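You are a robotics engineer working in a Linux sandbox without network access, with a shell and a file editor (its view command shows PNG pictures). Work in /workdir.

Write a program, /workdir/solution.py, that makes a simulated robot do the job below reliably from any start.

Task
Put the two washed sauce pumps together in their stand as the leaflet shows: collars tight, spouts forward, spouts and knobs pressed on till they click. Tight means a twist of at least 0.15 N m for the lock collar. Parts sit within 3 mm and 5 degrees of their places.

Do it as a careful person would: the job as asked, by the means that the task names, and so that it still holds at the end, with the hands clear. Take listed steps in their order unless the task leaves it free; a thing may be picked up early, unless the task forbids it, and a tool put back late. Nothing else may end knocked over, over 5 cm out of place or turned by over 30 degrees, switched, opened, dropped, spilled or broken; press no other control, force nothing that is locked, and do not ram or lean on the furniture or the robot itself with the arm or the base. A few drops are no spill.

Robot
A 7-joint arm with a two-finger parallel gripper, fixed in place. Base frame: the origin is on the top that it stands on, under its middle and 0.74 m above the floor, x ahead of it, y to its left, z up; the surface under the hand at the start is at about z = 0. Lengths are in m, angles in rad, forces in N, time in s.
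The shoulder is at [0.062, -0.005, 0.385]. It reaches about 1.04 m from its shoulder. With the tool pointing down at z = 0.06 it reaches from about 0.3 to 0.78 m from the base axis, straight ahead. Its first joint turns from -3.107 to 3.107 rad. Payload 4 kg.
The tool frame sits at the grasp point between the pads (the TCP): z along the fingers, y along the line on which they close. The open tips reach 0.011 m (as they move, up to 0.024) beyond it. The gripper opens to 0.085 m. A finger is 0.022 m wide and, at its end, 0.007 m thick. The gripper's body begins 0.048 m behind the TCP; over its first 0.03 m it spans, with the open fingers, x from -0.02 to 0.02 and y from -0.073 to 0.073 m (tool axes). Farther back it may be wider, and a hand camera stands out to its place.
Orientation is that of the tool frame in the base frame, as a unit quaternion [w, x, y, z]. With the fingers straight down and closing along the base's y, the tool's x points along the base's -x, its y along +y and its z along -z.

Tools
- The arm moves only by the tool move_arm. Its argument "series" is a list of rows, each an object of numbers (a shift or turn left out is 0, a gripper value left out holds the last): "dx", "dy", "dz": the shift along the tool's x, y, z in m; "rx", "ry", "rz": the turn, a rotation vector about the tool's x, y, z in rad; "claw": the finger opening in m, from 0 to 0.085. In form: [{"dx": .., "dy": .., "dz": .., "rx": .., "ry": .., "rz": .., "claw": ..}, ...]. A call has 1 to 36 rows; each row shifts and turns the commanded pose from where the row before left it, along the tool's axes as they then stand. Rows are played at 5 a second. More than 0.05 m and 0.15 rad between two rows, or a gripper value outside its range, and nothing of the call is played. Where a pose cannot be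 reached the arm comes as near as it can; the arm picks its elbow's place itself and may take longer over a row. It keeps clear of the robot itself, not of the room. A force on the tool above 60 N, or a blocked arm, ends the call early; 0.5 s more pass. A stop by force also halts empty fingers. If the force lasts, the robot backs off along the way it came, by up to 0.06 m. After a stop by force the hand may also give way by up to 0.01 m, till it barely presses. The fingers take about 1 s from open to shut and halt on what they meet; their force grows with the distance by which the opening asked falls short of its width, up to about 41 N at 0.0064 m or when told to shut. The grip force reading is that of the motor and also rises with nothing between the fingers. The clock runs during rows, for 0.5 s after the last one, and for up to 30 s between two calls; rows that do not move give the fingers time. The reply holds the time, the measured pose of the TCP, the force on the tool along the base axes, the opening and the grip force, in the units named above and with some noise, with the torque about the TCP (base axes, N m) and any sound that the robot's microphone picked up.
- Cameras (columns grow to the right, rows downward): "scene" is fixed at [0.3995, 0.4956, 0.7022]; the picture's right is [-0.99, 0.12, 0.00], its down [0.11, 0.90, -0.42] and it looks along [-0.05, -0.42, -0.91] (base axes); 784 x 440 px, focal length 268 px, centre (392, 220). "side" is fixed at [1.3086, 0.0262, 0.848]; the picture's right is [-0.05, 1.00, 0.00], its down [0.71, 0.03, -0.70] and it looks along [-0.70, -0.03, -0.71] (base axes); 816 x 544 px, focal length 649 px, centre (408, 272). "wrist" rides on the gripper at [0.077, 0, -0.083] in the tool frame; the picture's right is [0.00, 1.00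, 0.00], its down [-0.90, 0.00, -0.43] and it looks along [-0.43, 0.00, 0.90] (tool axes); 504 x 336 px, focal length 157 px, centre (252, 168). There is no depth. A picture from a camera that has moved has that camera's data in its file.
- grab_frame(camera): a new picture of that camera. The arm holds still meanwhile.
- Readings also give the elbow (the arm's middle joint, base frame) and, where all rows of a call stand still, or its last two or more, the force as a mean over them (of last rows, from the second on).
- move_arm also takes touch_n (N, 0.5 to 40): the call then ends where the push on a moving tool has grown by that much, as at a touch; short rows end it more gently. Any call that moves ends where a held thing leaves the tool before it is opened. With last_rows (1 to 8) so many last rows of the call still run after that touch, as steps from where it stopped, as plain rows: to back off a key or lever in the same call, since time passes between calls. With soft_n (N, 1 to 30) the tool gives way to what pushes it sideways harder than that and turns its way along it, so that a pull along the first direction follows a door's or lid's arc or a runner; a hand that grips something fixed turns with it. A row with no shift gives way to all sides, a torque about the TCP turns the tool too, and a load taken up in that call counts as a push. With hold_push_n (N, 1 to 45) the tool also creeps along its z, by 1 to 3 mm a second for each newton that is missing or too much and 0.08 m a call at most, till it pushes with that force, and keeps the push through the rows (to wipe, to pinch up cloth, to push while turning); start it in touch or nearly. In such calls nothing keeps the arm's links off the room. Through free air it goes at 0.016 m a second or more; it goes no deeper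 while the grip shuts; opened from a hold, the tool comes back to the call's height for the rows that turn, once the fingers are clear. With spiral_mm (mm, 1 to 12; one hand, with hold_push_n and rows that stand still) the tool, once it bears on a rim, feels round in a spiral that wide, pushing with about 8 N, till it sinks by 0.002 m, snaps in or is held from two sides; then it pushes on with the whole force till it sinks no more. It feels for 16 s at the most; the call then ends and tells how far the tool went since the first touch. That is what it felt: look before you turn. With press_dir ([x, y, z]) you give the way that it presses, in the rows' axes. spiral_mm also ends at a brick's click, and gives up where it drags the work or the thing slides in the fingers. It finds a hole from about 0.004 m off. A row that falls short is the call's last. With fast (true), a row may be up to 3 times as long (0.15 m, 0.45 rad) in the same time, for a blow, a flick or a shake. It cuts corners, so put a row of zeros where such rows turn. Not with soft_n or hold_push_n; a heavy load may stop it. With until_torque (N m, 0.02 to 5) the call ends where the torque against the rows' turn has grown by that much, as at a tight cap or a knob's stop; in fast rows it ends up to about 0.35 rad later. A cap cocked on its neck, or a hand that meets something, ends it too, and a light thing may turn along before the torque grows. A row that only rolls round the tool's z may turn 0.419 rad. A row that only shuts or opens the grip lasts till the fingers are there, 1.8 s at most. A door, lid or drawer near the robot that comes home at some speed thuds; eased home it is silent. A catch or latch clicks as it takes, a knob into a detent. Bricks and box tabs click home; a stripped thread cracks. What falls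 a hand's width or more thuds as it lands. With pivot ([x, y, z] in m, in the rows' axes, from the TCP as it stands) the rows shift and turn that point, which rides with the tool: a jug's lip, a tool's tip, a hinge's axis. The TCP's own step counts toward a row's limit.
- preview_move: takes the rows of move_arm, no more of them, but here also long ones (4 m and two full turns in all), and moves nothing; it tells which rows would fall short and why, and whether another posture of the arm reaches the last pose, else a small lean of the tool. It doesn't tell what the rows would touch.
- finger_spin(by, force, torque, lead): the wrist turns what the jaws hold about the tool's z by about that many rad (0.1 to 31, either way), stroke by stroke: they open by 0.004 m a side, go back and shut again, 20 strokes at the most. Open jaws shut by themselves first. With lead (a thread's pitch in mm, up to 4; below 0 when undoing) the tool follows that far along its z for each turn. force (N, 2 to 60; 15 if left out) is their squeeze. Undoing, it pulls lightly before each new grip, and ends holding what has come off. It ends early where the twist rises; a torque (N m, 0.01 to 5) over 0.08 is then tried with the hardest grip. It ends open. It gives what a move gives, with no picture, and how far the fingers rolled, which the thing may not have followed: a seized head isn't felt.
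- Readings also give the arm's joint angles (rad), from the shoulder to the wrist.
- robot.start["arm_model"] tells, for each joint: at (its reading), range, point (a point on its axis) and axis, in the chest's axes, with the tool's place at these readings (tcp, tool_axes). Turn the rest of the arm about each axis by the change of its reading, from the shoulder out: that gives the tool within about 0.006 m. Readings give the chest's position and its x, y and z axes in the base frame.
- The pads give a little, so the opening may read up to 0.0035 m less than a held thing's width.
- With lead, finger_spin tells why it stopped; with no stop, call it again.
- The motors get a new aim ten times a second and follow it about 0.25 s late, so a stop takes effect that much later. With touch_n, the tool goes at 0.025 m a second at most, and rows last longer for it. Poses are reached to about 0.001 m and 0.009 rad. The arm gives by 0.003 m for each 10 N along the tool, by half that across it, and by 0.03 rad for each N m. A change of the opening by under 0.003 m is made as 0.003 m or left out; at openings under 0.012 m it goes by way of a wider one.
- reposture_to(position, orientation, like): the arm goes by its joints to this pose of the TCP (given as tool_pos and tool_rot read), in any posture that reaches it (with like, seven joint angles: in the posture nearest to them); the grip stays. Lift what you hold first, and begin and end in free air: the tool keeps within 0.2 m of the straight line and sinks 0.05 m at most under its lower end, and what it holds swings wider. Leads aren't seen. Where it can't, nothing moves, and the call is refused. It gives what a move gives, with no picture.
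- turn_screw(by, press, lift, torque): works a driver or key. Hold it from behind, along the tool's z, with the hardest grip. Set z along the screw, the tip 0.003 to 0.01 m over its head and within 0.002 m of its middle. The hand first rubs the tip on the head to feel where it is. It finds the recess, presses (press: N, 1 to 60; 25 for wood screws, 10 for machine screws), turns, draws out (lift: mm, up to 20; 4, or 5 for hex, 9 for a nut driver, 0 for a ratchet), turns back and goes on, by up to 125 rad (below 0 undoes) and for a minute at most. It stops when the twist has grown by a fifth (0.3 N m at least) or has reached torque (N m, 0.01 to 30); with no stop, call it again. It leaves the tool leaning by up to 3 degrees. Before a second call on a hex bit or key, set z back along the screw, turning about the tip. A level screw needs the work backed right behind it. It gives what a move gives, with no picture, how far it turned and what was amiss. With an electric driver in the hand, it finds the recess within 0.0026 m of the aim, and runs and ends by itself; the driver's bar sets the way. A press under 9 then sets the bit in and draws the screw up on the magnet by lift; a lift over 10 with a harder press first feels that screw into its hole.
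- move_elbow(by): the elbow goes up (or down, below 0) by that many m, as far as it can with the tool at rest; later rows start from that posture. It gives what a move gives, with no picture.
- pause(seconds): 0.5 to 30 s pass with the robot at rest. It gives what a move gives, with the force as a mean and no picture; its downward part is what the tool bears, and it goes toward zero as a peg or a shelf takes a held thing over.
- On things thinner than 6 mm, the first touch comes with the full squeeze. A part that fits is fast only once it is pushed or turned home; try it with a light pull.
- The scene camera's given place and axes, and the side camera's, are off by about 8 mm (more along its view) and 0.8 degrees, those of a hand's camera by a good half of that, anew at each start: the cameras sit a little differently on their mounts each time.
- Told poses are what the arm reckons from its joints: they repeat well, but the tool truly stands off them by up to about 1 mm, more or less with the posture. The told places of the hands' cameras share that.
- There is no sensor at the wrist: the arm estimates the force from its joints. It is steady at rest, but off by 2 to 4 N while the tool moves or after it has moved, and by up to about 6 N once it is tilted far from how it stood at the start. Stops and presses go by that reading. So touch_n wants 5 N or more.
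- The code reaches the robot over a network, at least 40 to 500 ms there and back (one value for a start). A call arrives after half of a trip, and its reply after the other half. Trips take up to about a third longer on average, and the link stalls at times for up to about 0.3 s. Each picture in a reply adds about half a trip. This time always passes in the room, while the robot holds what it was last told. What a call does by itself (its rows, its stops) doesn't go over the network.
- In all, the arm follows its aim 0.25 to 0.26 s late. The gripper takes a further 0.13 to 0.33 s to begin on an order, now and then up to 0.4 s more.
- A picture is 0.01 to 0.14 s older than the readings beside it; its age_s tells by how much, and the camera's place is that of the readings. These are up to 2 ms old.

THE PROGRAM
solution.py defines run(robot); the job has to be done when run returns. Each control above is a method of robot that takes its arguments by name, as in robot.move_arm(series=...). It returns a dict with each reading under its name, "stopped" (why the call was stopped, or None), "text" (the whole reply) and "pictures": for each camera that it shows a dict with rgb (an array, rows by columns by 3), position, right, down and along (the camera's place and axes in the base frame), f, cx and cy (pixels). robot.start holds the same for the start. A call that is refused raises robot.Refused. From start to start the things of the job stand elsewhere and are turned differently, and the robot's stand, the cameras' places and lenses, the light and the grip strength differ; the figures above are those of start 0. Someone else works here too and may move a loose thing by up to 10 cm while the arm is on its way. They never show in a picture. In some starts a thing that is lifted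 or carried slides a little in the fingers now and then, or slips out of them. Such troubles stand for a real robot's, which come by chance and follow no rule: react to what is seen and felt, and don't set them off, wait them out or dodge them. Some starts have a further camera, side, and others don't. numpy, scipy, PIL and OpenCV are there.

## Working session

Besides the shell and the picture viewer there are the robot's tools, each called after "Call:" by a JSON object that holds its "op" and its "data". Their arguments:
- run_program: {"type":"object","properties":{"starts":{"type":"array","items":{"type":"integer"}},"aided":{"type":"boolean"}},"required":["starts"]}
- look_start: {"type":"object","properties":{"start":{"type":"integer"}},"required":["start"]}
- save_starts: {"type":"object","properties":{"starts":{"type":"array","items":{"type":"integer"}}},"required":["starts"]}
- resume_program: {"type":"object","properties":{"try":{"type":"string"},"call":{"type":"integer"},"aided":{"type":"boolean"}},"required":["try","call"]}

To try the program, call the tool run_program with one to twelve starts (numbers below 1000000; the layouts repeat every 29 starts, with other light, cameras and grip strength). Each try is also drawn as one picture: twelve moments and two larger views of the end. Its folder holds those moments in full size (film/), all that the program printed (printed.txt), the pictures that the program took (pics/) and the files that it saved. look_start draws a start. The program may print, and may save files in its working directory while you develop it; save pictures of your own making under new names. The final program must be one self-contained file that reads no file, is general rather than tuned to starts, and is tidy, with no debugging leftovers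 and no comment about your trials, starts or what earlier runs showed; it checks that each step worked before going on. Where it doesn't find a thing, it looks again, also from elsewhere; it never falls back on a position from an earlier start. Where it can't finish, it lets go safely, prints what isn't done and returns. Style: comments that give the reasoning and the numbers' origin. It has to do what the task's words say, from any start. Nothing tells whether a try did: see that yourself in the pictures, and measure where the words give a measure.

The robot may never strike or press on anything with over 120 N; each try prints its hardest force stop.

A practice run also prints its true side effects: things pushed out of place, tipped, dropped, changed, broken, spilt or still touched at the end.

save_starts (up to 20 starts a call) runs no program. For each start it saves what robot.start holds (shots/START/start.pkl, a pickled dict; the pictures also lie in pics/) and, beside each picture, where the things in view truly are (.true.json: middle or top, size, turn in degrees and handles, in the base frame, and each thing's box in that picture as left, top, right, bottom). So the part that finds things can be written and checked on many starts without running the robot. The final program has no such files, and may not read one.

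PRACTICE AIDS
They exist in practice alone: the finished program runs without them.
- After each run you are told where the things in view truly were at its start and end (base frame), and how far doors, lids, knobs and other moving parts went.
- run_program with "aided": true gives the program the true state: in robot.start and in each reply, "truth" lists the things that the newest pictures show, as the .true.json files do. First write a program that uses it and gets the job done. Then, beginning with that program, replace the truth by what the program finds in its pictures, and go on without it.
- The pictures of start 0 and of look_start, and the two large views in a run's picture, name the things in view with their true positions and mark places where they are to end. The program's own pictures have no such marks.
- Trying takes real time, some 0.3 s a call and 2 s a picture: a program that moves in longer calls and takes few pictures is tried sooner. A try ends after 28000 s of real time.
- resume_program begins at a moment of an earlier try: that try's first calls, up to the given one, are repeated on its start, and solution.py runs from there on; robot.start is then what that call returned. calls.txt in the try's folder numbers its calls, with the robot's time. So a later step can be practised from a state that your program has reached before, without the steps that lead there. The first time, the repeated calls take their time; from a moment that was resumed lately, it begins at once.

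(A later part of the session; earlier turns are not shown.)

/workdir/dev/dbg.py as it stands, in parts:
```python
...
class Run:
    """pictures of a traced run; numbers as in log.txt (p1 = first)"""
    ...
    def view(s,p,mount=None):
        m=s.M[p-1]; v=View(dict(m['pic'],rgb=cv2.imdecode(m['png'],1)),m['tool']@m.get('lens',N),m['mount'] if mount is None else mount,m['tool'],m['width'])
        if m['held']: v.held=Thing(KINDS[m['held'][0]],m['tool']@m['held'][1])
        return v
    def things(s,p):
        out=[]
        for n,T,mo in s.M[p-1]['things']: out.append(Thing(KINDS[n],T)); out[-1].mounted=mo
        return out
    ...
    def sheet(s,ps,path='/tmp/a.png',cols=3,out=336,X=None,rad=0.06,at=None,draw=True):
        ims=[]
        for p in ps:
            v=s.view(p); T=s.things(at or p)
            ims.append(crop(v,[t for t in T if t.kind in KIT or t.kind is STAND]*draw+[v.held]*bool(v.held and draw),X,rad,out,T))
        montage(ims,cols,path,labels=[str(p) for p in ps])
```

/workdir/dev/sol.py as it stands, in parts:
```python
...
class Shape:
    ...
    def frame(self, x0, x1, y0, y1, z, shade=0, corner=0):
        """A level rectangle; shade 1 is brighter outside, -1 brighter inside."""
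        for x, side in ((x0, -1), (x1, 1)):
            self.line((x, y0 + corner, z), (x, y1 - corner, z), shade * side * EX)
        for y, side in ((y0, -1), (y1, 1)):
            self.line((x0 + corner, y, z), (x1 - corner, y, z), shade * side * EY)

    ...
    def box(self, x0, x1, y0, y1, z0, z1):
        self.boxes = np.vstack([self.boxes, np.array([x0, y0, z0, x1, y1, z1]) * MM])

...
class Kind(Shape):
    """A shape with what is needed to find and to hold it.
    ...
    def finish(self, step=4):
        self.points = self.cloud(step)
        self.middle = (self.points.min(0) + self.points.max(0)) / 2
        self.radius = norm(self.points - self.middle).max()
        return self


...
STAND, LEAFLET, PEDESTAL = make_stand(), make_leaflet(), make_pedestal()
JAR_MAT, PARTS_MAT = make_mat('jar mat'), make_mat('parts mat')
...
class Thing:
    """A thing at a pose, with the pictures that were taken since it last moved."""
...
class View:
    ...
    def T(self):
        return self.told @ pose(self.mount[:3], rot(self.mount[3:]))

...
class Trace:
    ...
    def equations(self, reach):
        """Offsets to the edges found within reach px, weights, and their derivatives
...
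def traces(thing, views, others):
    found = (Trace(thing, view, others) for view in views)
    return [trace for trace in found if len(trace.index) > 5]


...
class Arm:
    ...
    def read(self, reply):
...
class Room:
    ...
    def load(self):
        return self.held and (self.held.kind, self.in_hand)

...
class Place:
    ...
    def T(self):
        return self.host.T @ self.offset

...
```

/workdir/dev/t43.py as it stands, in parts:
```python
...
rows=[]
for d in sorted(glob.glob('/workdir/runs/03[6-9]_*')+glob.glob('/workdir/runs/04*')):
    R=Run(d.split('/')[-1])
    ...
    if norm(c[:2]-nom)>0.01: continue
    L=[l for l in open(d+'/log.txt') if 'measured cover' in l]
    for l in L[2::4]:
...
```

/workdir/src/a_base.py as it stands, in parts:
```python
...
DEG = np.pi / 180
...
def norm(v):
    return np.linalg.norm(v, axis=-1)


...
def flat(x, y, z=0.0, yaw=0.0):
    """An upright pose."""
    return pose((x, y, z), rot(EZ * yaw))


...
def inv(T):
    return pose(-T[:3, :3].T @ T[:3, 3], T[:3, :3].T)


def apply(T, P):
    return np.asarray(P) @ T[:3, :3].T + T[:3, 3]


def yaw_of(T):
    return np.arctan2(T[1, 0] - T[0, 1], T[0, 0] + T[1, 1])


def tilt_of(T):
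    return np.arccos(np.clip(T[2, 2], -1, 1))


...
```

View /tmp/ends.png

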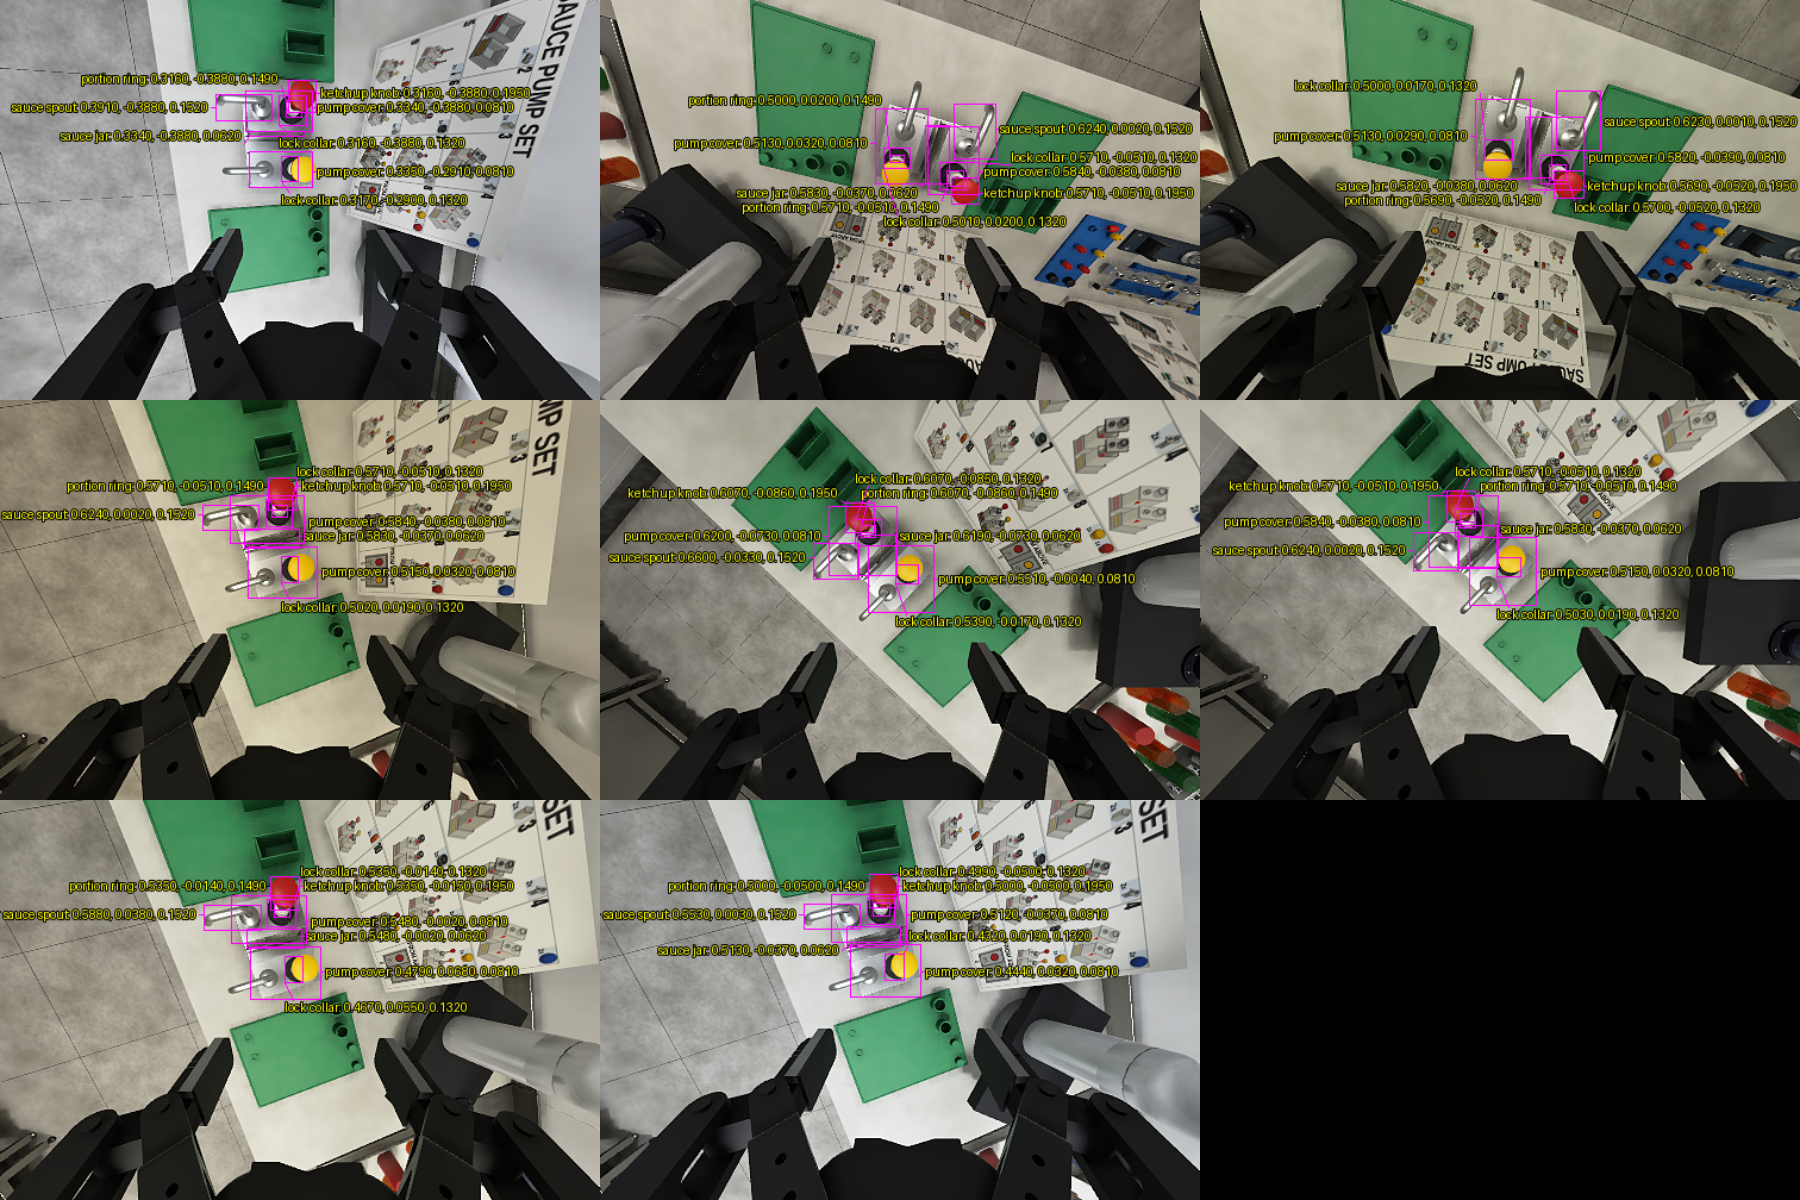

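```bash
cd /workdir && cat src/d_vision.py
```

```text
# ---------------------------------------------------------------------------
# Pictures, and fitting the shapes to the edges in them.
# ---------------------------------------------------------------------------

class Thing:
    """A thing at a pose, with the pictures that were taken since it last moved."""

    def __init__(self, kind, T, views=()):
        self.kind, self.T, self.views = kind, T, list(views)
        # Whether it is in its place, rests level, and lies where no ordinary grip gets at it.
        self.mounted = self.level = self.cramped = False
        self.failures = 0

    @property
    def middle(self):
        return apply(self.T, self.kind.middle)


# Hue ranges in degrees. Shade turns orange towards red, so the two overlap a little.
HUES = {'red': (-20, 9), 'orange': (7, 34), 'yellow': (36, 64), 'green': (100, 175),
        'blue': (200, 250)}


def balanced(image):
    """Take out the colour cast: most of what is bright and pale (table, floor, leaflet) is grey."""
    pixels = image[::4, ::4].reshape(-1, 3)
    light = pixels.max(1)
    pale = pixels[(light > np.percentile(light, 50)) & (pixels.min(1) > 0.6 * light)]
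    if len(pale) < 50:
        return image
    grey = np.median(pale, 0)
    return np.minimum(image * (grey.mean() / grey), 255)


def told_pose(picture):
    u, _, v = np.linalg.svd(np.array([picture[k] for k in ('right', 'down', 'along')]).T)
    return pose(picture['position'], u @ v)


class View:
    """A picture. mount is the camera's offset from its told pose, shared by its pictures."""

    def __init__(self, picture, told, mount, tool=None, width=None):
        self.f = picture['f']
        self.centre = np.array([picture['cx'], picture['cy']]) - 0.5
        self.told, self.mount = told, mount
        self.tool, self.width, self.held = tool, width, None
        self.image = balanced(cv2.GaussianBlur(np.asarray(picture['rgb'], np.float32), (0, 0), 0.6))
        self.size = np.array(self.image.shape[1::-1])
        self.masks = {}

    @property
    def T(self):
        return self.told @ pose(self.mount[:3], rot(self.mount[3:]))

    def project(self, P):
        C = apply(inv(self.T), P)
        return self.centre + self.f * C[..., :2] / np.maximum(C[..., 2:], 1e-3)

    def at(self, image, pixels):
        pixels = np.asarray(pixels, np.float32)
        return cv2.remap(image, pixels[..., 0], pixels[..., 1], cv2.INTER_CUBIC,
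                         borderMode=cv2.BORDER_REPLICATE)

    def shows(self, P, others=()):
        """Which points lie in the picture, hidden neither by the hand nor by these things."""
        eye, pixels = self.T[:3, 3], self.project(P)
        shown = ((pixels > 4) & (pixels < self.size - 5)).all(1)
        # A mat counts as thinner than it is, lest it hide the foot of what stands on it.
        blocks = [(t.kind, t.T, -3 * MM if t.kind.colour == 'green' else -0.3 * MM) for t in others]
        if self.tool is not None:
            blocks.append((hand(round(self.width / MM)).seen, self.tool, 1.2 * MM))
        for shape, T, grow in blocks:
            if shown.any():
                back = inv(T)
                shown[shown] = ~shape.hides(apply(back, P[shown]), apply(back, eye), grow)
        return shown

    def mask(self, colour):
        """1 where a pixel has that colour, 0 where not."""
        if colour not in self.masks:
            hue, strength, light = cv2.split(cv2.cvtColor(self.image, cv2.COLOR_RGB2HSV))
            if colour == 'black':
                found = (light < 0.52 * np.percentile(light, 85)) & (strength < 0.4)
            else:
                low, high = HUES[colour]
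                found = ((hue - low) % 360 < high - low) & (light > 25)
                found &= strength > (0.28 if colour == 'green' else 0.42)
            self.masks[colour] = found.astype(np.float32)
        return self.masks[colour]

    def blueness(self):
        """The picture with all that is not blue made one even grey."""
        red, green, blue = cv2.split(self.image)
        return np.dstack([100 + 120 * np.maximum(blue - np.maximum(red, green), 0) / (blue + 20)] * 3)

    def clear(self):
        """1 where the picture shows the room, 0 where it shows the hand or what that holds."""
        if 'clear' not in self.masks:
            mask = np.ones(self.size[::-1], np.float32)
            solids = []
            if self.tool is not None:
                for box in hand(round(self.width / MM)).seen.boxes:
                    corners = list(itertools.product(*box.reshape(2, 3).T))
                    solids.append(apply(self.tool, corners))
            if self.held is not None:
                solids.append(apply(self.held.T, self.held.kind.points))
            for solid in solids:
                hull = cv2.convexHull(self.project(solid).clip(-9999, 9999).astype(np.int32))
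                cv2.fillConvexPoly(mask, hull, 0)
            self.masks['clear'] = cv2.erode(mask, np.ones((7, 7)), borderValue=0)
        return self.masks['clear']


class Trace:
    """The edges of one thing that one picture should show."""

    def __init__(self, thing, view, others):
        self.thing, self.view = thing, view
        # In the shade the blue ball is as dark as a mat, and any edge near it would draw its fit.
        self.image = view.blueness if thing.kind is BALL else view.image
        eye = view.T[:3, 3]
        local_eye = apply(inv(thing.T), eye)
        P = thing.kind.edges(local_eye, thing.T[2, :3])[0]
        index = np.flatnonzero(~thing.kind.hides(P, local_eye))
        self.whole = len(index)
        sight = thing.middle - eye
        near = []
        for other in itertools.chain(others, [view.held] if view.held else []):
            along = np.clip((other.middle - eye) @ sight / (sight @ sight), 0, 1)
            if (other is not thing and norm(eye + along * sight - other.middle)
                    < other.kind.radius + thing.kind.radius):
                near.append(other)
        self.index = index[view.shows(apply(thing.T, P[index]), near)]

    def locate(self):
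        """Bring the samples to the thing's present pose; gives their weights."""
        view, T = self.view, self.thing.T
        P, tangent, shade = (a[self.index] for a in
                             self.thing.kind.edges(apply(inv(T), view.T[:3, 3]), T[2, :3]))
        self.points = apply(T, P)
        self.pixels = view.project(self.points)
        along = view.project(apply(T, P + MM * unit(tangent))) - self.pixels
        self.normals = unit(along)[:, ::-1] * (1, -1)
        lit = view.project(apply(T, P + MM * shade)) - self.pixels
        self.signs = np.sign(np.sum(lit * self.normals, 1))
        # Samples less than 3 px apart tell much the same, and share their weight.
        return np.minimum(norm(along) * self.thing.kind.step / 3, 1)

    def slopes(self, reach):
        """The picture's contrast across each edge, at offsets of half a pixel."""
        offsets = np.arange(-reach - 1, reach + 1.01, 0.5)
        lines = self.view.at(self.image, self.pixels[:, None] + offsets[:, None] * self.normals[:, None])
        # A lens blurs the light, not the grey values: in these, what is dark looks too small.
        level = lines.mean((1, 2), keepdims=True) + 10
        lines = level * (np.maximum(lines, 0) / level) ** 2.2 / 2.2
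        change = lines[:, 2:] - lines[:, :-2]
        return offsets[1:-1], norm(change) * (self.signs[:, None] * change.sum(2) >= 0)

    def equations(self, reach):
        """Offsets to the edges found within reach px, weights, and their derivatives
        by the thing's motion about its middle and by the camera's mount."""
        weight = self.locate()
        offsets, slope = self.slopes(reach)
        inner = slope[:, 1:-1]
        peak = (inner >= slope[:, :-2]) & (inner > slope[:, 2:])
        appeal = peak * np.sqrt(inner) * np.exp(-(offsets[1:-1] / reach) ** 2)
        best, rows = appeal.argmax(1) + 1, np.arange(len(slope))
        before, top, after = (slope[rows, best + k] for k in (-1, 0, 1))
        offset = offsets[best] + 0.25 * (before - after) / np.minimum(before - 2 * top + after, -1e-6)
        # Grain makes slopes of up to about 4 grey levels; from about 12 on an edge is plain.
        weight = weight * (appeal.max(1) > 0) * top ** 2 / (top ** 2 + 12 ** 2)
        weight = weight / (1 + (offset / (0.4 * reach)) ** 2)
        # The samples of one picture share much of their error: they are worth 20 at the most.
        weight = weight / (1 + weight.sum() / 20) / EDGE_NOISE ** 2
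        camera = self.view.T
        C = apply(inv(camera), self.points)
        depth = np.maximum(C[:, 2:], 0.01)
        pull = np.c_[self.normals, -np.sum(self.normals * C[:, :2] / depth, 1)] * self.view.f / depth
        world = pull @ camera[:3, :3].T
        by_thing = np.c_[world, np.cross(self.points - self.thing.middle, world)]
        return offset, weight, by_thing, -np.c_[pull, np.cross(C, pull)]

    def support(self):
        """For each sample its weight, and how well an edge runs right there (up to 1)."""
        weight = self.locate()
        offsets, slope = self.slopes(3)
        on = slope[:, np.abs(offsets) < 0.6].max(1)
        off = slope[:, np.abs(offsets) > 1.4]
        step = 0.5 * self.normals[:, ::-1] * (1, -1)
        ends = self.view.at(self.image, self.pixels[:, None] + np.stack([step, -step], 1))
        lengthwise = norm(ends[:, 0] - ends[:, 1])
        # Grain and clutter change as much along the line as across; a shadow is no sharper
        # on the line than beside it.
        beside = np.minimum(off[:, :4].min(1), off[:, 4:].min(1))
        edge = np.maximum(on - 1.5 * lengthwise - beside, 0)
        return weight, edge / (edge + 0.25 * on + 4)


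# An edge is placed to about this many px, counting what the simple shapes leave out.
EDGE_NOISE = 0.6
COARSE, FINE = (5, 4, 3, 2, 2, 1.5), (3, 2, 1.5, 1.5)


def spread(shift, lift, lean, heading):
    """Standard deviations of a pose, from mm and degrees."""
    return np.array([shift * MM, shift * MM, lift * MM, lean * DEG, lean * DEG, heading * DEG])


def traces(thing, views, others):
    found = (Trace(thing, view, others) for view in views)
    return [trace for trace in found if len(trace.index) > 5]


def nudge(thing, step):
    middle = thing.middle
    thing.T = pose(middle + step[:3], rot(step[3:])) @ pose(-middle) @ thing.T


def fit(thing, views, others, doubt, reaches=FINE, axes=np.eye(3)):
    """Move a thing onto its edges. doubt tells how far off it may be, along these axes."""
    both = np.kron(np.eye(2), axes)
    prior = both @ np.diag(doubt ** -2.0) @ both.T
    moved = np.zeros(6)
    for k, reach in enumerate(reaches):
        if k % 2 == 0:
            seen = traces(thing, views, others)
        normal, right = prior.copy(), -prior @ moved
        for trace in seen:
            offset, weight, J, _ = trace.equations(reach)
            normal += J.T @ (J * weight[:, None])
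            right += J.T @ (weight * offset)
        step = np.linalg.solve(normal, right)
        moved += step
        nudge(thing, step)


def support(thing, views, others):
    """How well the pictures bear out a thing's edges (0 to 1), and the share that is in sight."""
    seen = traces(thing, views, others)
    if not seen:
        return 0.0, 0.0
    weight, good = np.hstack([trace.support() for trace in seen])
    # A few samples prove little, so three blank ones are counted in.
    return weight @ good / (weight.sum() + 3), max(len(t.index) / t.whole for t in seen)


def flank_support(thing, views, others):
    """The same for the less plain of its two flanks."""
    sums = np.zeros((2, 2))
    for trace in traces(thing, views, others):
        weight, good = trace.support()
        for side in (0, 1):
            on = (trace.index - len(thing.kind.fixed)) // len(thing.kind.rounds) == side
            sums[side] += weight[on] @ good[on], weight[on].sum()
    return (sums[:, 0] / (sums[:, 1] + 0.5)).min()


def paint(thing, views, others, colour):
    """The share of a thing's face that has a colour."""
    found = []
    for view in views:
        P = thing.kind.points
        P = P[~thing.kind.hides(P, apply(inv(thing.T), view.T[:3, 3]))]
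        # Drawn in a little, as the colours blend at the outline.
        P = apply(thing.T, thing.kind.middle + 0.75 * (P - thing.kind.middle))
        P = P[view.shows(P, [t for t in others if t is not thing])]
        if len(P):
            found.append(view.at(view.mask(colour), view.project(P)[None])[0])
    return float(np.hstack(found).mean()) if found else 0.0


def pads_in(views):
    """The pads in the median of these pictures, in which the room behind them evens out."""
    view = copy.copy(views[0])
    view.image = np.median([view.image for view in views], 0)
    view.told, view.tool = inv(view.tool) @ view.told, None
    return Trace(Thing(PADS, np.eye(4)), view, [])


def find_pads(views):
    """Shift the camera's mount to where the pads fall best onto their edges, to about 1 mm."""
    pads = pads_in(views)
    pads.locate()
    view, step = pads.view, pads.signs[:, None] * pads.normals
    shifts = np.mgrid[-12:13, -12:13, -18:19:2].reshape(3, -1).T * MM
    C = apply(inv(view.T), pads.points) - shifts[:, None]
    pixels, grey = view.centre + view.f * C[..., :2] / C[..., 2:], view.image.mean(2)
    contrast = view.at(grey, pixels + step) - view.at(grey, pixels - step)
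    view.mount[:3] += shifts[np.sqrt(np.maximum(contrast, 0)).sum(1).argmax()]


def calibrate(mount, things, others, reaches):
    """Fit the hand camera's mount together with things that stand level at known heights. They
    tell where it looks; the wide open fingers in the same pictures tell best where it sits."""
    # The mount is told to about 4 mm and half a degree, and the tool's height to a millimetre.
    own = np.diag(np.repeat([4 * MM, 0.5 * DEG], 3) ** -2.0)
    each = np.diag(spread(20, 1, 0.05, 10) ** -2.0)
    pads = pads_in(things[0].views)
    for reach in reaches:
        # The pads count ten times: they are in every picture, and the arm's errors don't move them.
        offset, weight, _, K = pads.equations(min(reach, 3))
        normal = own + 10 * K.T @ (K * weight[:, None])
        right, parts = 10 * K.T @ (weight * offset) - own @ mount, []
        for thing in things:
            A, B, b = each.copy(), np.zeros((6, 6)), np.zeros(6)
            for trace in traces(thing, thing.views, others):
                offset, weight, J, K = trace.equations(reach)
                A += J.T @ (J * weight[:, None])
                B += J.T @ (K * weight[:, None])
                b += J.T @ (weight * offset)
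                normal += K.T @ (K * weight[:, None])
                right += K.T @ (weight * offset)
            normal -= B.T @ np.linalg.solve(A, B)
            right -= B.T @ np.linalg.solve(A, b)
            parts.append((A, B, b))
        step = np.linalg.solve(normal, right)
        mount += step
        for thing, (A, B, b) in zip(things, parts):
            nudge(thing, np.linalg.solve(A, b - B @ step) * (1, 1, 0, 0, 0, 1))
```

```bash
cd /workdir && cat > dev/t44.py <<'E'
from dbg import *
import sys,re
A=[];Mz={}
for d in sorted(glob.glob('/workdir/runs/03[6-9]_*')):
    R=Run(d.split('/')[-1])
    n=len(R.M); TT=R.things(n); S=[t for t in TT if t.kind is STAND][0].T
    a=round(yaw_of(S)/DEG/45)*45*DEG; F=flat(0,0,0,a); c=apply(inv(F),S[:3,3])
    nom=np.array([0.386+0.05*round((c[0]-0.386)/0.05), np.sign(c[1])*(0.390+0.05*round((abs(c[1])-0.39)/0.05))])
    if norm(c[:2]-nom)>0.01: continue
    mats=[(apply(inv(F),t.T[:3,3])[:2]-nom)*1000 for k in (PARTS_MAT,JAR_MAT) for t in TT if t.kind is k]
    L=open(d+'/log.txt').read().split('\n')
    step=''; es=[]; jar=[]; aim=[]
    for i,l in enumerate(L):
        if '==' in l: step=l.split('==')[1].split(' real')[0].strip().rsplit(' ',1)[0]
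        m=re.search(r'measured cover \[(.*?)\] y(\S+) t(\S+) err\[(.*?)\] off\[(.*?)\]',l)
        if m:
            mid=np.array(m[1].split(),float); err=np.array(m[4].split(),float)
            e=(F[:3,:3].T@err)[:2]; es.append(e)
            q=apply(inv(F),(mid-err)/1000)[:2]-nom; q[1]-=np.sign(q[1])*0.0485
            Mz.setdefault(step.replace('red ','').replace('yellow ',''),[]).append([*e,*(q*1000)])
        m=re.search(r'accept jar \[(.*?)\] y(\S+) t(\S+) err\[(.*?)\]',l)
        if m:
            mid=np.array(m[1].split(),float); err=np.array(m[4].split(),float)
            q=apply(inv(F),(mid-err)/1000)[:2]-nom; q[1]-=np.sign(q[1])*0.0485; jar.append(q*1000)
    es=np.array(es)
    print(d[-12:],'stand',np.round((c[:2]-nom)*1000,1),'z%.1f t%.2f'%(c[2]*1000,tilt_of(S)/DEG),'mats',np.round(np.ravel(mats),1),'cover err',np.round(es.mean(0),1),np.round(es.std(0),1),'jars',np.round(np.ravel(jar),1))
for k,v in Mz.items(): print('%-30s'%k,len(v),np.round(np.mean(v,0),2),np.round(np.std(v,0),2))
E
dev/py t44.py
```

```text
036_start173 stand [-0.9  0.2] z0.0 t0.00 mats [   8.3  248.7   16.1 -262. ] cover err [-0.2 -0.4] [0.5 0.3] jars [-0.8  0.1 -1.5 -0. ]
036_start175 stand [-0.7  0.9] z0.0 t0.00 mats [   8.8  246.3    8.1 -235.2] cover err [ 0.1 -0.1] [0.7 0.5] jars [-2.  -0.6 -1.3  0.7]
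036_start184 stand [-0.7  0.1] z0.0 t0.00 mats [   8.8  246.9    6.3 -239.7] cover err [-0.5 -0.5] [0.4 0.3] jars [-0.6  0.8 -1.3  0.7]
036_start190 stand [-0.8  0.8] z0.0 t0.00 mats [   8.5  247.3   -8.  -238.5] cover err [-0.3  0.1] [0.4 0.4] jars [-2.   0.8 -1.3 -0.7]
036_start191 stand [-1.8  0.5] z0.0 t0.00 mats [   8.2  247.     7.2 -247. ] cover err [-1.   0.3] [0.4 0.5] jars [-1.3  0.1 -2.  -0. ]
036_start194 stand [-1.4  0.8] z0.0 t0.00 mats [   9.   248.3    8.5 -246.6] cover err [-0.1  0.8] [0.4 0.4] jars [-2.   0.3 -1.3  0.2]
036_start200 stand [-0.6  0.2] z0.0 t0.00 mats [   9.2  251.2    1.7 -245.3] cover err [0.  0.1] [0.4 0.4] jars [-1.3  0.1 -0.6 -0. ]
037_start176 stand [-0.9  0.1] z0.0 t0.00 mats [   8.9  250.4    0.8 -272.5] cover err [0.1 0.2] [0.6 0.4] jars [-1.  -0.5 -1.   0.5]
037_start177 stand [-2.1  1.2] z0.0 t0.00 mats [   7.3  247.8    7.2 -247.7] cover err [-1.3  0.9] [0.7 0.6] jars [-2.   0.8 -1.3  0.7]
037_start178 stand [0.  0.6] z0.0 t0.00 mats [   8.7  247.9   -8.9 -230.2] cover err [ 0.1 -0.2] [0.4 0.4] jars [-1.5  0.8 -0.8 -0.7]
037_start181 stand [-1.6  0.2] z0.0 t0.00 mats [   8.4  247.8   17.7 -234.7] cover err [-0.3 -0.1] [0.5 0.3] jars [-1.3  0.1 -1.3 -0.7]
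037_start183 stand [-0.9  0.5] z0.0 t0.00 mats [   8.7  248.    29.4 -217.4] cover err nan nan jars [-0.4  0.6]
037_start185 stand [-0.3  0.7] z0.0 t0.00 mats [   8.5  248.3    9.3 -250.7] cover err [-0.2  0.3] [0.4 0.3] jars [-1.3  0.1  0.1  0.7]
037_start209 stand [-0.4  0.4] z0.0 t0.00 mats [   6.   236.    -3.2 -223.7] cover err [-0.1 -0.1] [0.5 0.5] jars [-0.6 -0.6  0.1  0.7]
038_start176 stand [-0.7 -0.1] z0.0 t0.00 mats [   9.   247.8    0.7 -273.4] cover err [ 0.  -0.1] [0.4 0.4] jars [-1.   0.5  0.   0.5]
038_start183 stand [-1.1  0.7] z0.0 t0.00 mats [   8.4  247.7   29.1 -217.1] cover err [-0.4 -0. ] [0.5 0.4] jars [-1.1  1.3 -1.1  0.5]
038_start187 stand [-1.1  0.5] z0.0 t0.00 mats [  -0.7  224.5   32.4 -236. ] cover err [-0.1  0.2] [0.4 0.4] jars [-1.5  0.8 -0.8  0.7]
038_start188 stand [-0.6 -0.2] z0.0 t0.00 mats [   9.   247.4   -2.6 -255.4] cover err [ 0.4 -0.2] [0.7 0.5] jars [-2.   0.5  0.   0.5]
038_start192 stand [-0.1  0.6] z0.0 t0.00 mats [   9.4  247.7    9.1 -246.3] cover err [0.4 0.3] [0.3 0.5] jars [-0.6  1.3 -2.   0.5]
038_start193 stand [-0.9  0.7] z0.0 t0.00 mats [   8.1  248.9   -4.5 -233.6] cover err [-0.7  0.4] [0.4 0.3] jars [-2.   0.8  0.1 -0.7]
038_start195 stand [-0.5  0.4] z0.0 t0.00 mats [  -0.2  244.7    0.6 -257.2] cover err [0.3 0.8] [0.4 0.4] jars [-0.8  1.   0.6  0.2]
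038_start196 stand [-0.9  0.3] z0.0 t0.00 mats [   9.2  246.3   -5.7 -316.1] cover err [-0.2 -0. ] [0.6 0.3] jars [-1.3  1.  -0.6 -0.5]
039_start198 stand [-0.7  1.2] z0.0 t0.00 mats [   8.4  247.9   21.7 -254.9] cover err [-0.2  0.3] [0.5 0.3] jars [-2.   0.8 -0.6 -0. ]
039_start204 stand [-0.1  0.8] z0.0 t0.00 mats [   9.9  251.7   10.9 -239.2] cover err [0.8 0.5] [0.3 0.3] jars [-2.   0.8 -1.3  0.7]
039_start215 stand [-1.   0.1] z0.0 t0.00 mats [   9.2  250.9   -1.8 -258.4] cover err [-0.2 -0.2] [0.4 0.4] jars [-0.6  1.3 -0.6  0.5]
039_start218 stand [-0.6  0.4] z0.0 t0.00 mats [   9.7  251.1    4.  -274.8] cover err [ 0.4 -0.3] [0.5 0.4] jars [-0.6  0.8  0.1  0.7]
039_start228 stand [-0.8  0. ] z0.0 t0.00 mats [   8.5  247.8    8.7 -246.1] cover err [-0.   0.1] [0.4 0.3] jars [-1.8 -0.4 -1.1 -0.5]
039_start230 stand [-0.4  0.7] z0.0 t0.00 mats [   9.1  247.2    3.9 -278.2] cover err [ 0.2 -0.3] [0.5 0.3] jars [-1.3  0.1 -1.3 -0.7]
039_start231 stand [-0.6  0.3] z0.0 t0.00 mats [   8.9  248.2   17.  -264.8] cover err [ 0.5 -0.2] [0.5 0.4] jars [-1.5  0.8 -1.5 -0. ]
ball in place                  56 [-0.34 -0.01 -0.35  0.07] [0.62 0.53 0.96 0.88]
plunger in place               56 [-0.25 -0.11 -0.04 -0.1 ] [0.63 0.54 0.85 0.77]
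collar in place                56 [ 0.14  0.07  0.23 -0.36] [0.65 0.59 0.86 0.98]
collar tight                   56 [-0.03  0.24 -0.03  0.83] [0.64 0.51 0.46 0.65]
centred                        21 [ 0.07  0.07 -0.87  0.22] [0.83 0.47 1.05 0.65]
ring in place                  56 [ 0.11  0.09 -0.32  0.53] [0.61 0.48 0.78 0.69]
knob in place                  56 [-0.04  0.14 -0.32  0.53] [0.56 0.52 0.76 0.69]
valve in place                 56 [-0.08  0.15 -0.03 -0.12] [0.6  0.41 0.74 0.68]
spout forward and pressed on   99 [-0.34  0.14 -0.09 -0.2 ] [0.61 0.5  0.73 0.68]
centat the end                 16 [ 0.3   0.21 -0.44  0.69] [0.55 0.89 0.98 0.87]/workdir/dev/t44.py:26: RuntimeWarning: Mean of empty slice.
  print(d[-12:],'stand',np.round((c[:2]-nom)*1000,1),'z%.1f t%.2f'%(c[2]*1000,tilt_of(S)/DEG),'mats',np.round(np.ravel(mats),1),'cover err',np.round(es.mean(0),1),np.round(es.std(0),1),'jars',np.round(np.ravel(jar),1))
numpy/_core/_methods.py:144: RuntimeWarning: invalid value encountered in scalar divide
  ret = ret.dtype.type(ret / rcount)
numpy/_core/_methods.py:222: RuntimeWarning: Degrees of freedom <= 0 for slice
  ret = _var(a, axis=axis, dtype=dtype, out=out, ddof=ddof,
numpy/_core/_methods.py:180: RuntimeWarning: invalid value encountered in divide
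  arrmean = um.true_divide(arrmean, div, out=arrmean,
numpy/_core/_methods.py:214: RuntimeWarning: invalid value encountered in scalar divide
  ret = ret.dtype.type(ret / rcount)
```

```bash
cd /workdir && ls start0 start0/pics shots/0 shots/0/pics; python3 -c "
import json,glob
s=set()
for f in glob.glob('shots/*/pics/*.true.json'):
    j=json.load(open(f)); j=j if isinstance(j,list) else j.get('things',j)
    for t in j: s.add(t['name'] if isinstance(t,dict) else t)
print(s)
print(open(glob.glob('shots/0/pics/*wrist.true.json')[0]).read()[:900])"
```

```text
shots/0:
pics
start.pkl

shots/0/pics:
000_scene.json
000_scene.png
000_scene.true.json
000_side.json
000_side.png
000_side.true.json
000_wrist.json
000_wrist.png
000_wrist.true.json

start0:
pics

start0/pics:
000_scene.json
000_scene.png
000_side.json
000_side.png
000_wrist.json
000_wrist.png
{'valve ball', 'sauce jar', 'lock collar', 'outlet valve', 'sauce spout', 'portion ring', 'pump cover', 'ketchup knob', 'mustard knob', 'pump plunger'}
{"time_s": 0.0, "things": [{"name": "sauce jar", "centre": [0.313, -0.343, 0.06], "size": [0.058, 0.108, 0.108], "yaw": -44.0, "tilt": 7, "foot_top_z": [0.0, 0.12], "box": [33, 0, 110, 29]}, {"name": "pump cover", "centre": [0.16, -0.207, 0.055], "size": [0.062, 0.112, 0.11], "yaw": 79.0, "tilt": 0, "foot_top_z": [0.0, 0.11]}, {"name": "valve ball", "centre": [0.518, 0.449, 0.009], "size": [0.017, 0.017, 0.017], "yaw": -45.0, "tilt": 0, "foot_top_z": [0.0, 0.017]}, {"name": "pump plunger", "centre": [0.542, 0.203, 0.077], "size": [0.025, 0.025, 0.137], "yaw": -135.0, "tilt": 0, "foot_top_z": [0.008, 0.145], "box": [369, 125, 432, 151]}, {"name": "portion ring", "centre": [0.618, -0.052, 0.008], "size": [0.024, 0.024, 0.016], "yaw": 85.0, "tilt": 0, "foot_top_z": [0.0, 0.016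], "box": [247, 154, 257, 166]}, {"name": "outlet valve", "centre": [0.722, 0.09, 0.019], "size": [0.014, 0.014, 0.0
```

View /workdir/start0/pics/000_wrist.png

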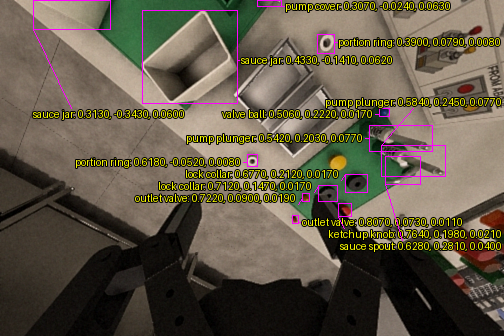

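```bash
cd /workdir && cat > dev/t45.py <<'E'
from dbg import *
J={-1:[],1:[]}; rel={}
for d in sorted(glob.glob('/workdir/runs/03[6-9]_*')):
    R=Run(d.split('/')[-1])
    n=len(R.M); TT=R.things(n); S=[t for t in TT if t.kind is STAND][0].T
    a=round(yaw_of(S)/DEG/45)*45*DEG; F=flat(0,0,0,a); c=apply(inv(F),S[:3,3])
    nom=np.array([0.386+0.05*round((c[0]-0.386)/0.05), np.sign(c[1])*(0.390+0.05*round((abs(c[1])-0.39)/0.05))])
    if norm(c[:2]-nom)>0.01: continue
    seen=set()
    for p in range(1,n+1):
        tr=R.M[p-1]['truth'] or []
        for t in tr:
            q=apply(inv(F),np.array(t['centre']))
            if t['name']=='sauce jar' and abs(q[2]-0.062)<0.001 and abs(q[0]-nom[0])<0.006 and abs(abs(q[1]-nom[1])-0.0485)<0.006 and tuple(t['centre']) not in seen:
                seen.add(tuple(t['centre'])); J[int(np.sign(q[1]-nom[1]))].append((q[:2]-nom)*1000)
            if t['name']=='pump cover' and abs(q[2]-0.081)<0.0015:
                for u in tr:
                    w=apply(inv(F),np.array(u['centre']))-q
                    key=(u['name'],tuple(t['centre']),tuple(u['centre']))
                    z={'lock collar':.132,'outlet valve':.131,'pump plunger':.123,'valve ball':.041,'sauce spout':.152,'ketchup knob':.195,'portion ring':.149,'sauce jar':.062}.get(u['name'],9)
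                    if abs(w[1])<0.006 and abs(w[0])<0.07 and abs(u['centre'][2]-z)<0.0015 and key not in seen:
                        seen.add(key); rel.setdefault(u['name'],[]).append(w[:2]*1000)
for k,v in J.items():
    v=np.array(v); print(k,len(v),'x',np.round(np.percentile(v[:,0],[0,5,25,50,75,95,100]),1),'y',np.round(np.percentile(v[:,1],[0,5,25,50,75,95,100]),1))
for k,v in rel.items():
    v=np.array(v); print(k,len(v),np.round(v.mean(0),2),np.round(v.std(0),2),np.round(v.min(0),1),np.round(v.max(0),1))
E
dev/py t45.py; cat dev/t19.py | cut -c1-220; for k in plunger valve spout ring knob collar; do echo $k; grep -h "accept.*$k" runs/03[6-9]_*/log.txt | sed 's/.*rel \[//; s/\].*//' | awk '{a+=$1;b+=$2;c+=$3;n++} END{print n,a/n,b/n,c/n}'; done
```

```text
-1 112 x [-2.  -2.  -1.3 -0.6  0.   0.1  0.6] y [-49.3 -49.1 -48.4 -48.2 -47.7 -47.  -47. ]
1 107 x [-2.  -1.5 -0.6 -0.1  0.1  0.2  0.6] y [46.8 47.1 47.8 48.5 48.8 49.2 49.4]
sauce jar 349 [-0.25  0.02] [0.67 0.64] [-1.4 -1.4] [1.4 1.4]
valve ball 397 [-17.95  -0.18] [0.77 0.87] [-19.8  -2.1] [-16.3   2.1]
pump plunger 355 [-18.1   -0.11] [0.58 0.57] [-19.1  -1.4] [-17.    1.4]
lock collar 259 [-17.97  -0.06] [0.42 0.48] [-18.4  -1.4] [-17.   1.]
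portion ring 241 [-17.84  -0.13] [0.58 0.53] [-19.1  -1.4] [-16.3   1. ]
ketchup knob 117 [-18.12  -0.16] [0.52 0.54] [-19.1  -1.4] [-17.    1.4]
outlet valve 160 [32.89 -0.11] [0.55 0.63] [31.8 -2.1] [34.   1.4]
sauce spout 35 [57.    0.19] [0.4  0.74] [56.6 -1.4] [58.   1.4]
import sol,sys,inspect as I
from dbg import *
NAMES={'sauce jar':JAR,'pump cover':COVER,'valve ball':BALL,'pump plunger':PLUNGER,'lock collar':COLLAR,'portion ring':RING,'outlet valve':VALVE,'sauce spout':SPOUT,'ketchup knob':RED_KNOB,'mustard knob':YELLOW_KNOB}
# label the samples
def labelled(make,*a):
    F,Rn=[],[]; old={n:getattr(Shape,n) for n in('frame','circle','outline','sphere')}
    def w(n):
        def f(s,*a,**k):
            n0,r0=len(s.fixed),len(s.rounds); old[n](s,*a,**k)
            c=np.array(a[0],float)*MM if n=='circle' else np.zeros(3)
            F.extend([(None,c)]*(n0-len(F))); F.extend([(n+str(a),c)]*(len(s.fixed)-n0)); Rn.extend([n+str(a)]*(len(s.rounds)-r0))
        return f
    for n in old: setattr(Shape,n,w(n))
    k=make(*a)
    for n in old: setattr(Shape,n,old[n])
    F.extend([(None,np.zeros(3))]*(len(k.fixed)-len(F)))
    return [f[0] for f in F]+Rn*2,np.vstack([np.array([f[1] for f in F]).reshape(-1,3),k.rounds[:,:3],k.rounds[:,:3]])
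L={JAR:labelled(make_jar),COVER:labelled(make_cover),BALL:labelled(make_ball),PLUNGER:labelled(make_plunger),COLLAR:labelled(make_collar),RING:labelled(make_ring),VALVE:labelled(make_valve),SPOUT:labelled(make_spout),RED
L[YELLOW_KNOB]=L[RED_KNOB]; L[JAR_MAT]=L[PARTS_MAT]
acc={}; mounts={}
for r in sys.argv[1:]:
    R=Run(r); mount=np.zeros(6); V=[R.view(p,mount) for p in range(1,16)]; things=R.things(26); find_pads(V)
    level=[t for t in things if t.kind in(STAND,JAR_MAT,PARTS_MAT) or t.kind in (COLLAR,RING) and tilt_of(t.T)<DEG]
    for t in level: t.views=V
    calibrate(mount,level,things,(5,4,4,3,3,2,2,2,1.5,1.5,1.5,1.5)); mounts[r]=mount
    for p in range(26,min(len(R.M),160)):
        v=R.view(p,mount); things=R.things(p)
        for t in things:
            if t.kind not in L or norm(t.middle-v.T[:3,3])>0.27: continue
            if t.kind in KIT:
                c=[x for x in R.M[p-1]['truth'] if NAMES.get(x['name']) is t.kind and norm(np.array(x['centre'])-t.middle)<0.012 and x['tilt']==0]
                if not c or tilt_of(t.T)>6*DEG: continue
                t.T=flat(*t.T[:2,3],c[0]['foot_top_z'][0],yaw_of(t.T))
            fit(t,[v],things,spread(3,0.05,0.05,3),COARSE)
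            tr=traces(t,[v],things)
            if not tr or support(t,[v],things)[0]<0.25: continue
            tr=tr[0]; o,w,J,_=tr.equations(2); labs,C=L[t.kind]; labs=[labs[i] for i in tr.index]
            names=sorted(set(L[t.kind][0])-{None}); P,Tn,_=(a[tr.index] for a in t.kind.edges(apply(inv(t.T),v.T[:3,3])))
            A=np.zeros((len(o),2*len(names)))
            for i,l in enumerate(labs):
                if l is None: continue
                out=P[i]-C[tr.index[i]]
                if l.startswith('frame'):
                    b=eval(l[5:]); out=P[i]-np.array([b[0]+b[1],b[2]+b[3],0])*MM/2; out=out*(np.abs(Tn[i])<0.5)
                if l.startswith(('frame','circle')): out[2]=0; A[i,2*names.index(l)+1]=J[i,2]
                A[i,2*names.index(l)]=J[i,:3]@t.T[:3,:3]@unit(out)
            Jp=J[:,[0,1,5]]; H=Jp.T@(Jp*w[:,None])+np.diag([1e4,1e4,10]); X=A.T@(Jp*w[:,None])
            key=(t.kind.name[-4:],tuple(names)); a=acc.setdefault(key,[0,0,0])
            a[0]=a[0]+A.T@(A*w[:,None])-X@np.linalg.solve(H,X.T); a[1]=a[1]+A.T@(w*o)-X@np.linalg.solve(H,Jp.T@(w*o)); a[2]+=1
pickle.dump(mounts,open('/tmp/mounts.pkl','wb'))
for (k,names),(H,b,n) in acc.items():
    H=H+np.eye(len(b))/(0.5*MM)**2; x=np.linalg.solve(H,b)*1000; sd=np.sqrt(np.diag(np.linalg.inv(H)))*1000
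    print(k,n)
    for i,l in enumerate(names):
        if sd[2*i]<0.3: print('   %-52s out %+.2f (%.2f)'%(l[:52],x[2*i],sd[2*i]),' up %+.2f (%.2f)'%(x[2*i+1],sd[2*i+1]) if sd[2*i+1]<0.4 else '')
plunger
60 -1.465 -0.085 -0.49
valve
60 1.15333 -0.263333 0.708333
spout
103 0.641748 -0.916505 -0.738835
ring
60 -1.185 -0.1 -1.45167
knob
60 -1.945 -0.213333 -0.181667
collar
60 -1.655 0.08 -0.886667
```

```bash
cd /workdir && cat > dev/t46.py <<'E'
from dbg import *
import sys
def stand(p):
    pitch,xi,yi,xo,yo,zi,zo=p
    k = Kind('stand', 4, 2); k.box(-61, 61, -85, 85, 0, 8)
    for y in (-pitch / 2, pitch / 2):
        k.frame(-xi, xi, y - yi, y + yi, zi, shade=1, corner=3); k.frame(-xo, xo, y - yo, y + yo, zo, shade=-1, corner=3)
        for s in (-1, 1):
            k.box(*sorted((58 * s, 62 * s)), y - 36.5, y + 36.5, 8, 46); k.box(-62, 62, *sorted((y + 33.5 * s, y + 36.5 * s)), 8, 46)
    return k.finish(12)
p0=np.array([97.6,57.9,33.3,62.2,36.7,47.7,47.7]); K0=stand(p0)
D=[(stand(p0+0.01*e).fixed[:,:3]-K0.fixed[:,:3])/0.01 for e in np.eye(7)]
H=np.zeros((7,7)); b=np.zeros(7)
for d in sorted(glob.glob('/workdir/runs/03[6-9]_*'))[::2]:
    R=Run(d.split('/')[-1]); T=R.things(17); mount=R.M[17]['mount']; V=[R.view(p,mount) for p in range(1,16)]
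    st=Thing(K0,[t for t in T if t.kind is STAND][0].T); oth=[t for t in T if t.kind is not STAND]
    h=np.zeros((10,10)); g=np.zeros(10)
    for tr in traces(st,V,oth):
        o,w,J,_=tr.equations(2)
        A=np.c_[np.array([np.sum(J[:,:3]*(x[tr.index]@st.T[:3,:3].T),1) for x in D]).T,J[:,[0,1,5]]]
        h+=A.T@(A*w[:,None]); g+=A.T@(w*o)
    X=h[:7,7:]@np.linalg.inv(h[7:,7:]); h2=h[:7,:7]-X@h[7:,:7]; g2=g[:7]-X@g[7:]
    print(d[-12:],np.round(p0+np.linalg.solve(h2,g2),1)); H+=h2; b+=g2
print(np.round(p0+np.linalg.solve(H,b),2))
R.sheet([11,12,13,15],X=st.middle,rad=0.11,out=600,cols=2,at=17,draw=False)
E
dev/py t46.py
```

```text
036_start173 [96.9 57.9 33.3 61.8 36.3 49.9 49.9]
036_start184 [96.9 58.  33.1 61.9 36.3 49.3 49.5]
036_start191 [96.4 57.8 33.  62.  36.3 50.7 50. ]
036_start200 [96.9 57.8 33.2 61.9 36.3 49.9 50.1]
037_start177 [96.7 58.1 33.1 62.  36.4 50.3 50. ]
037_start181 [96.6 57.9 33.1 62.  36.4 50.4 50.4]
037_start185 [96.8 57.8 33.2 61.8 36.3 49.8 50. ]
037_start209 [96.7 57.9 33.2 61.8 36.3 50.2 50.4]
038_start183 [96.6 57.8 33.1 61.8 36.3 50.  50.1]
038_start188 [96.9 57.6 32.9 62.3 36.6 49.9 50.1]
038_start193 [96.8 57.9 33.2 62.  36.4 50.  50. ]
038_start196 [96.4 57.8 33.1 61.8 36.2 50.6 49.9]
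039_start198 [96.5 57.8 33.1 61.8 36.3 50.9 49.8]
039_start215 [96.6 58.  33.2 62.  36.3 50.5 49.5]
039_start228 [96.7 58.  33.1 61.6 36.2 49.7 50.4]
039_start231 [96.5 57.9 33.1 61.8 36.2 50.7 50. ]
[96.7  57.88 33.13 61.88 36.32 50.12 49.99]
```

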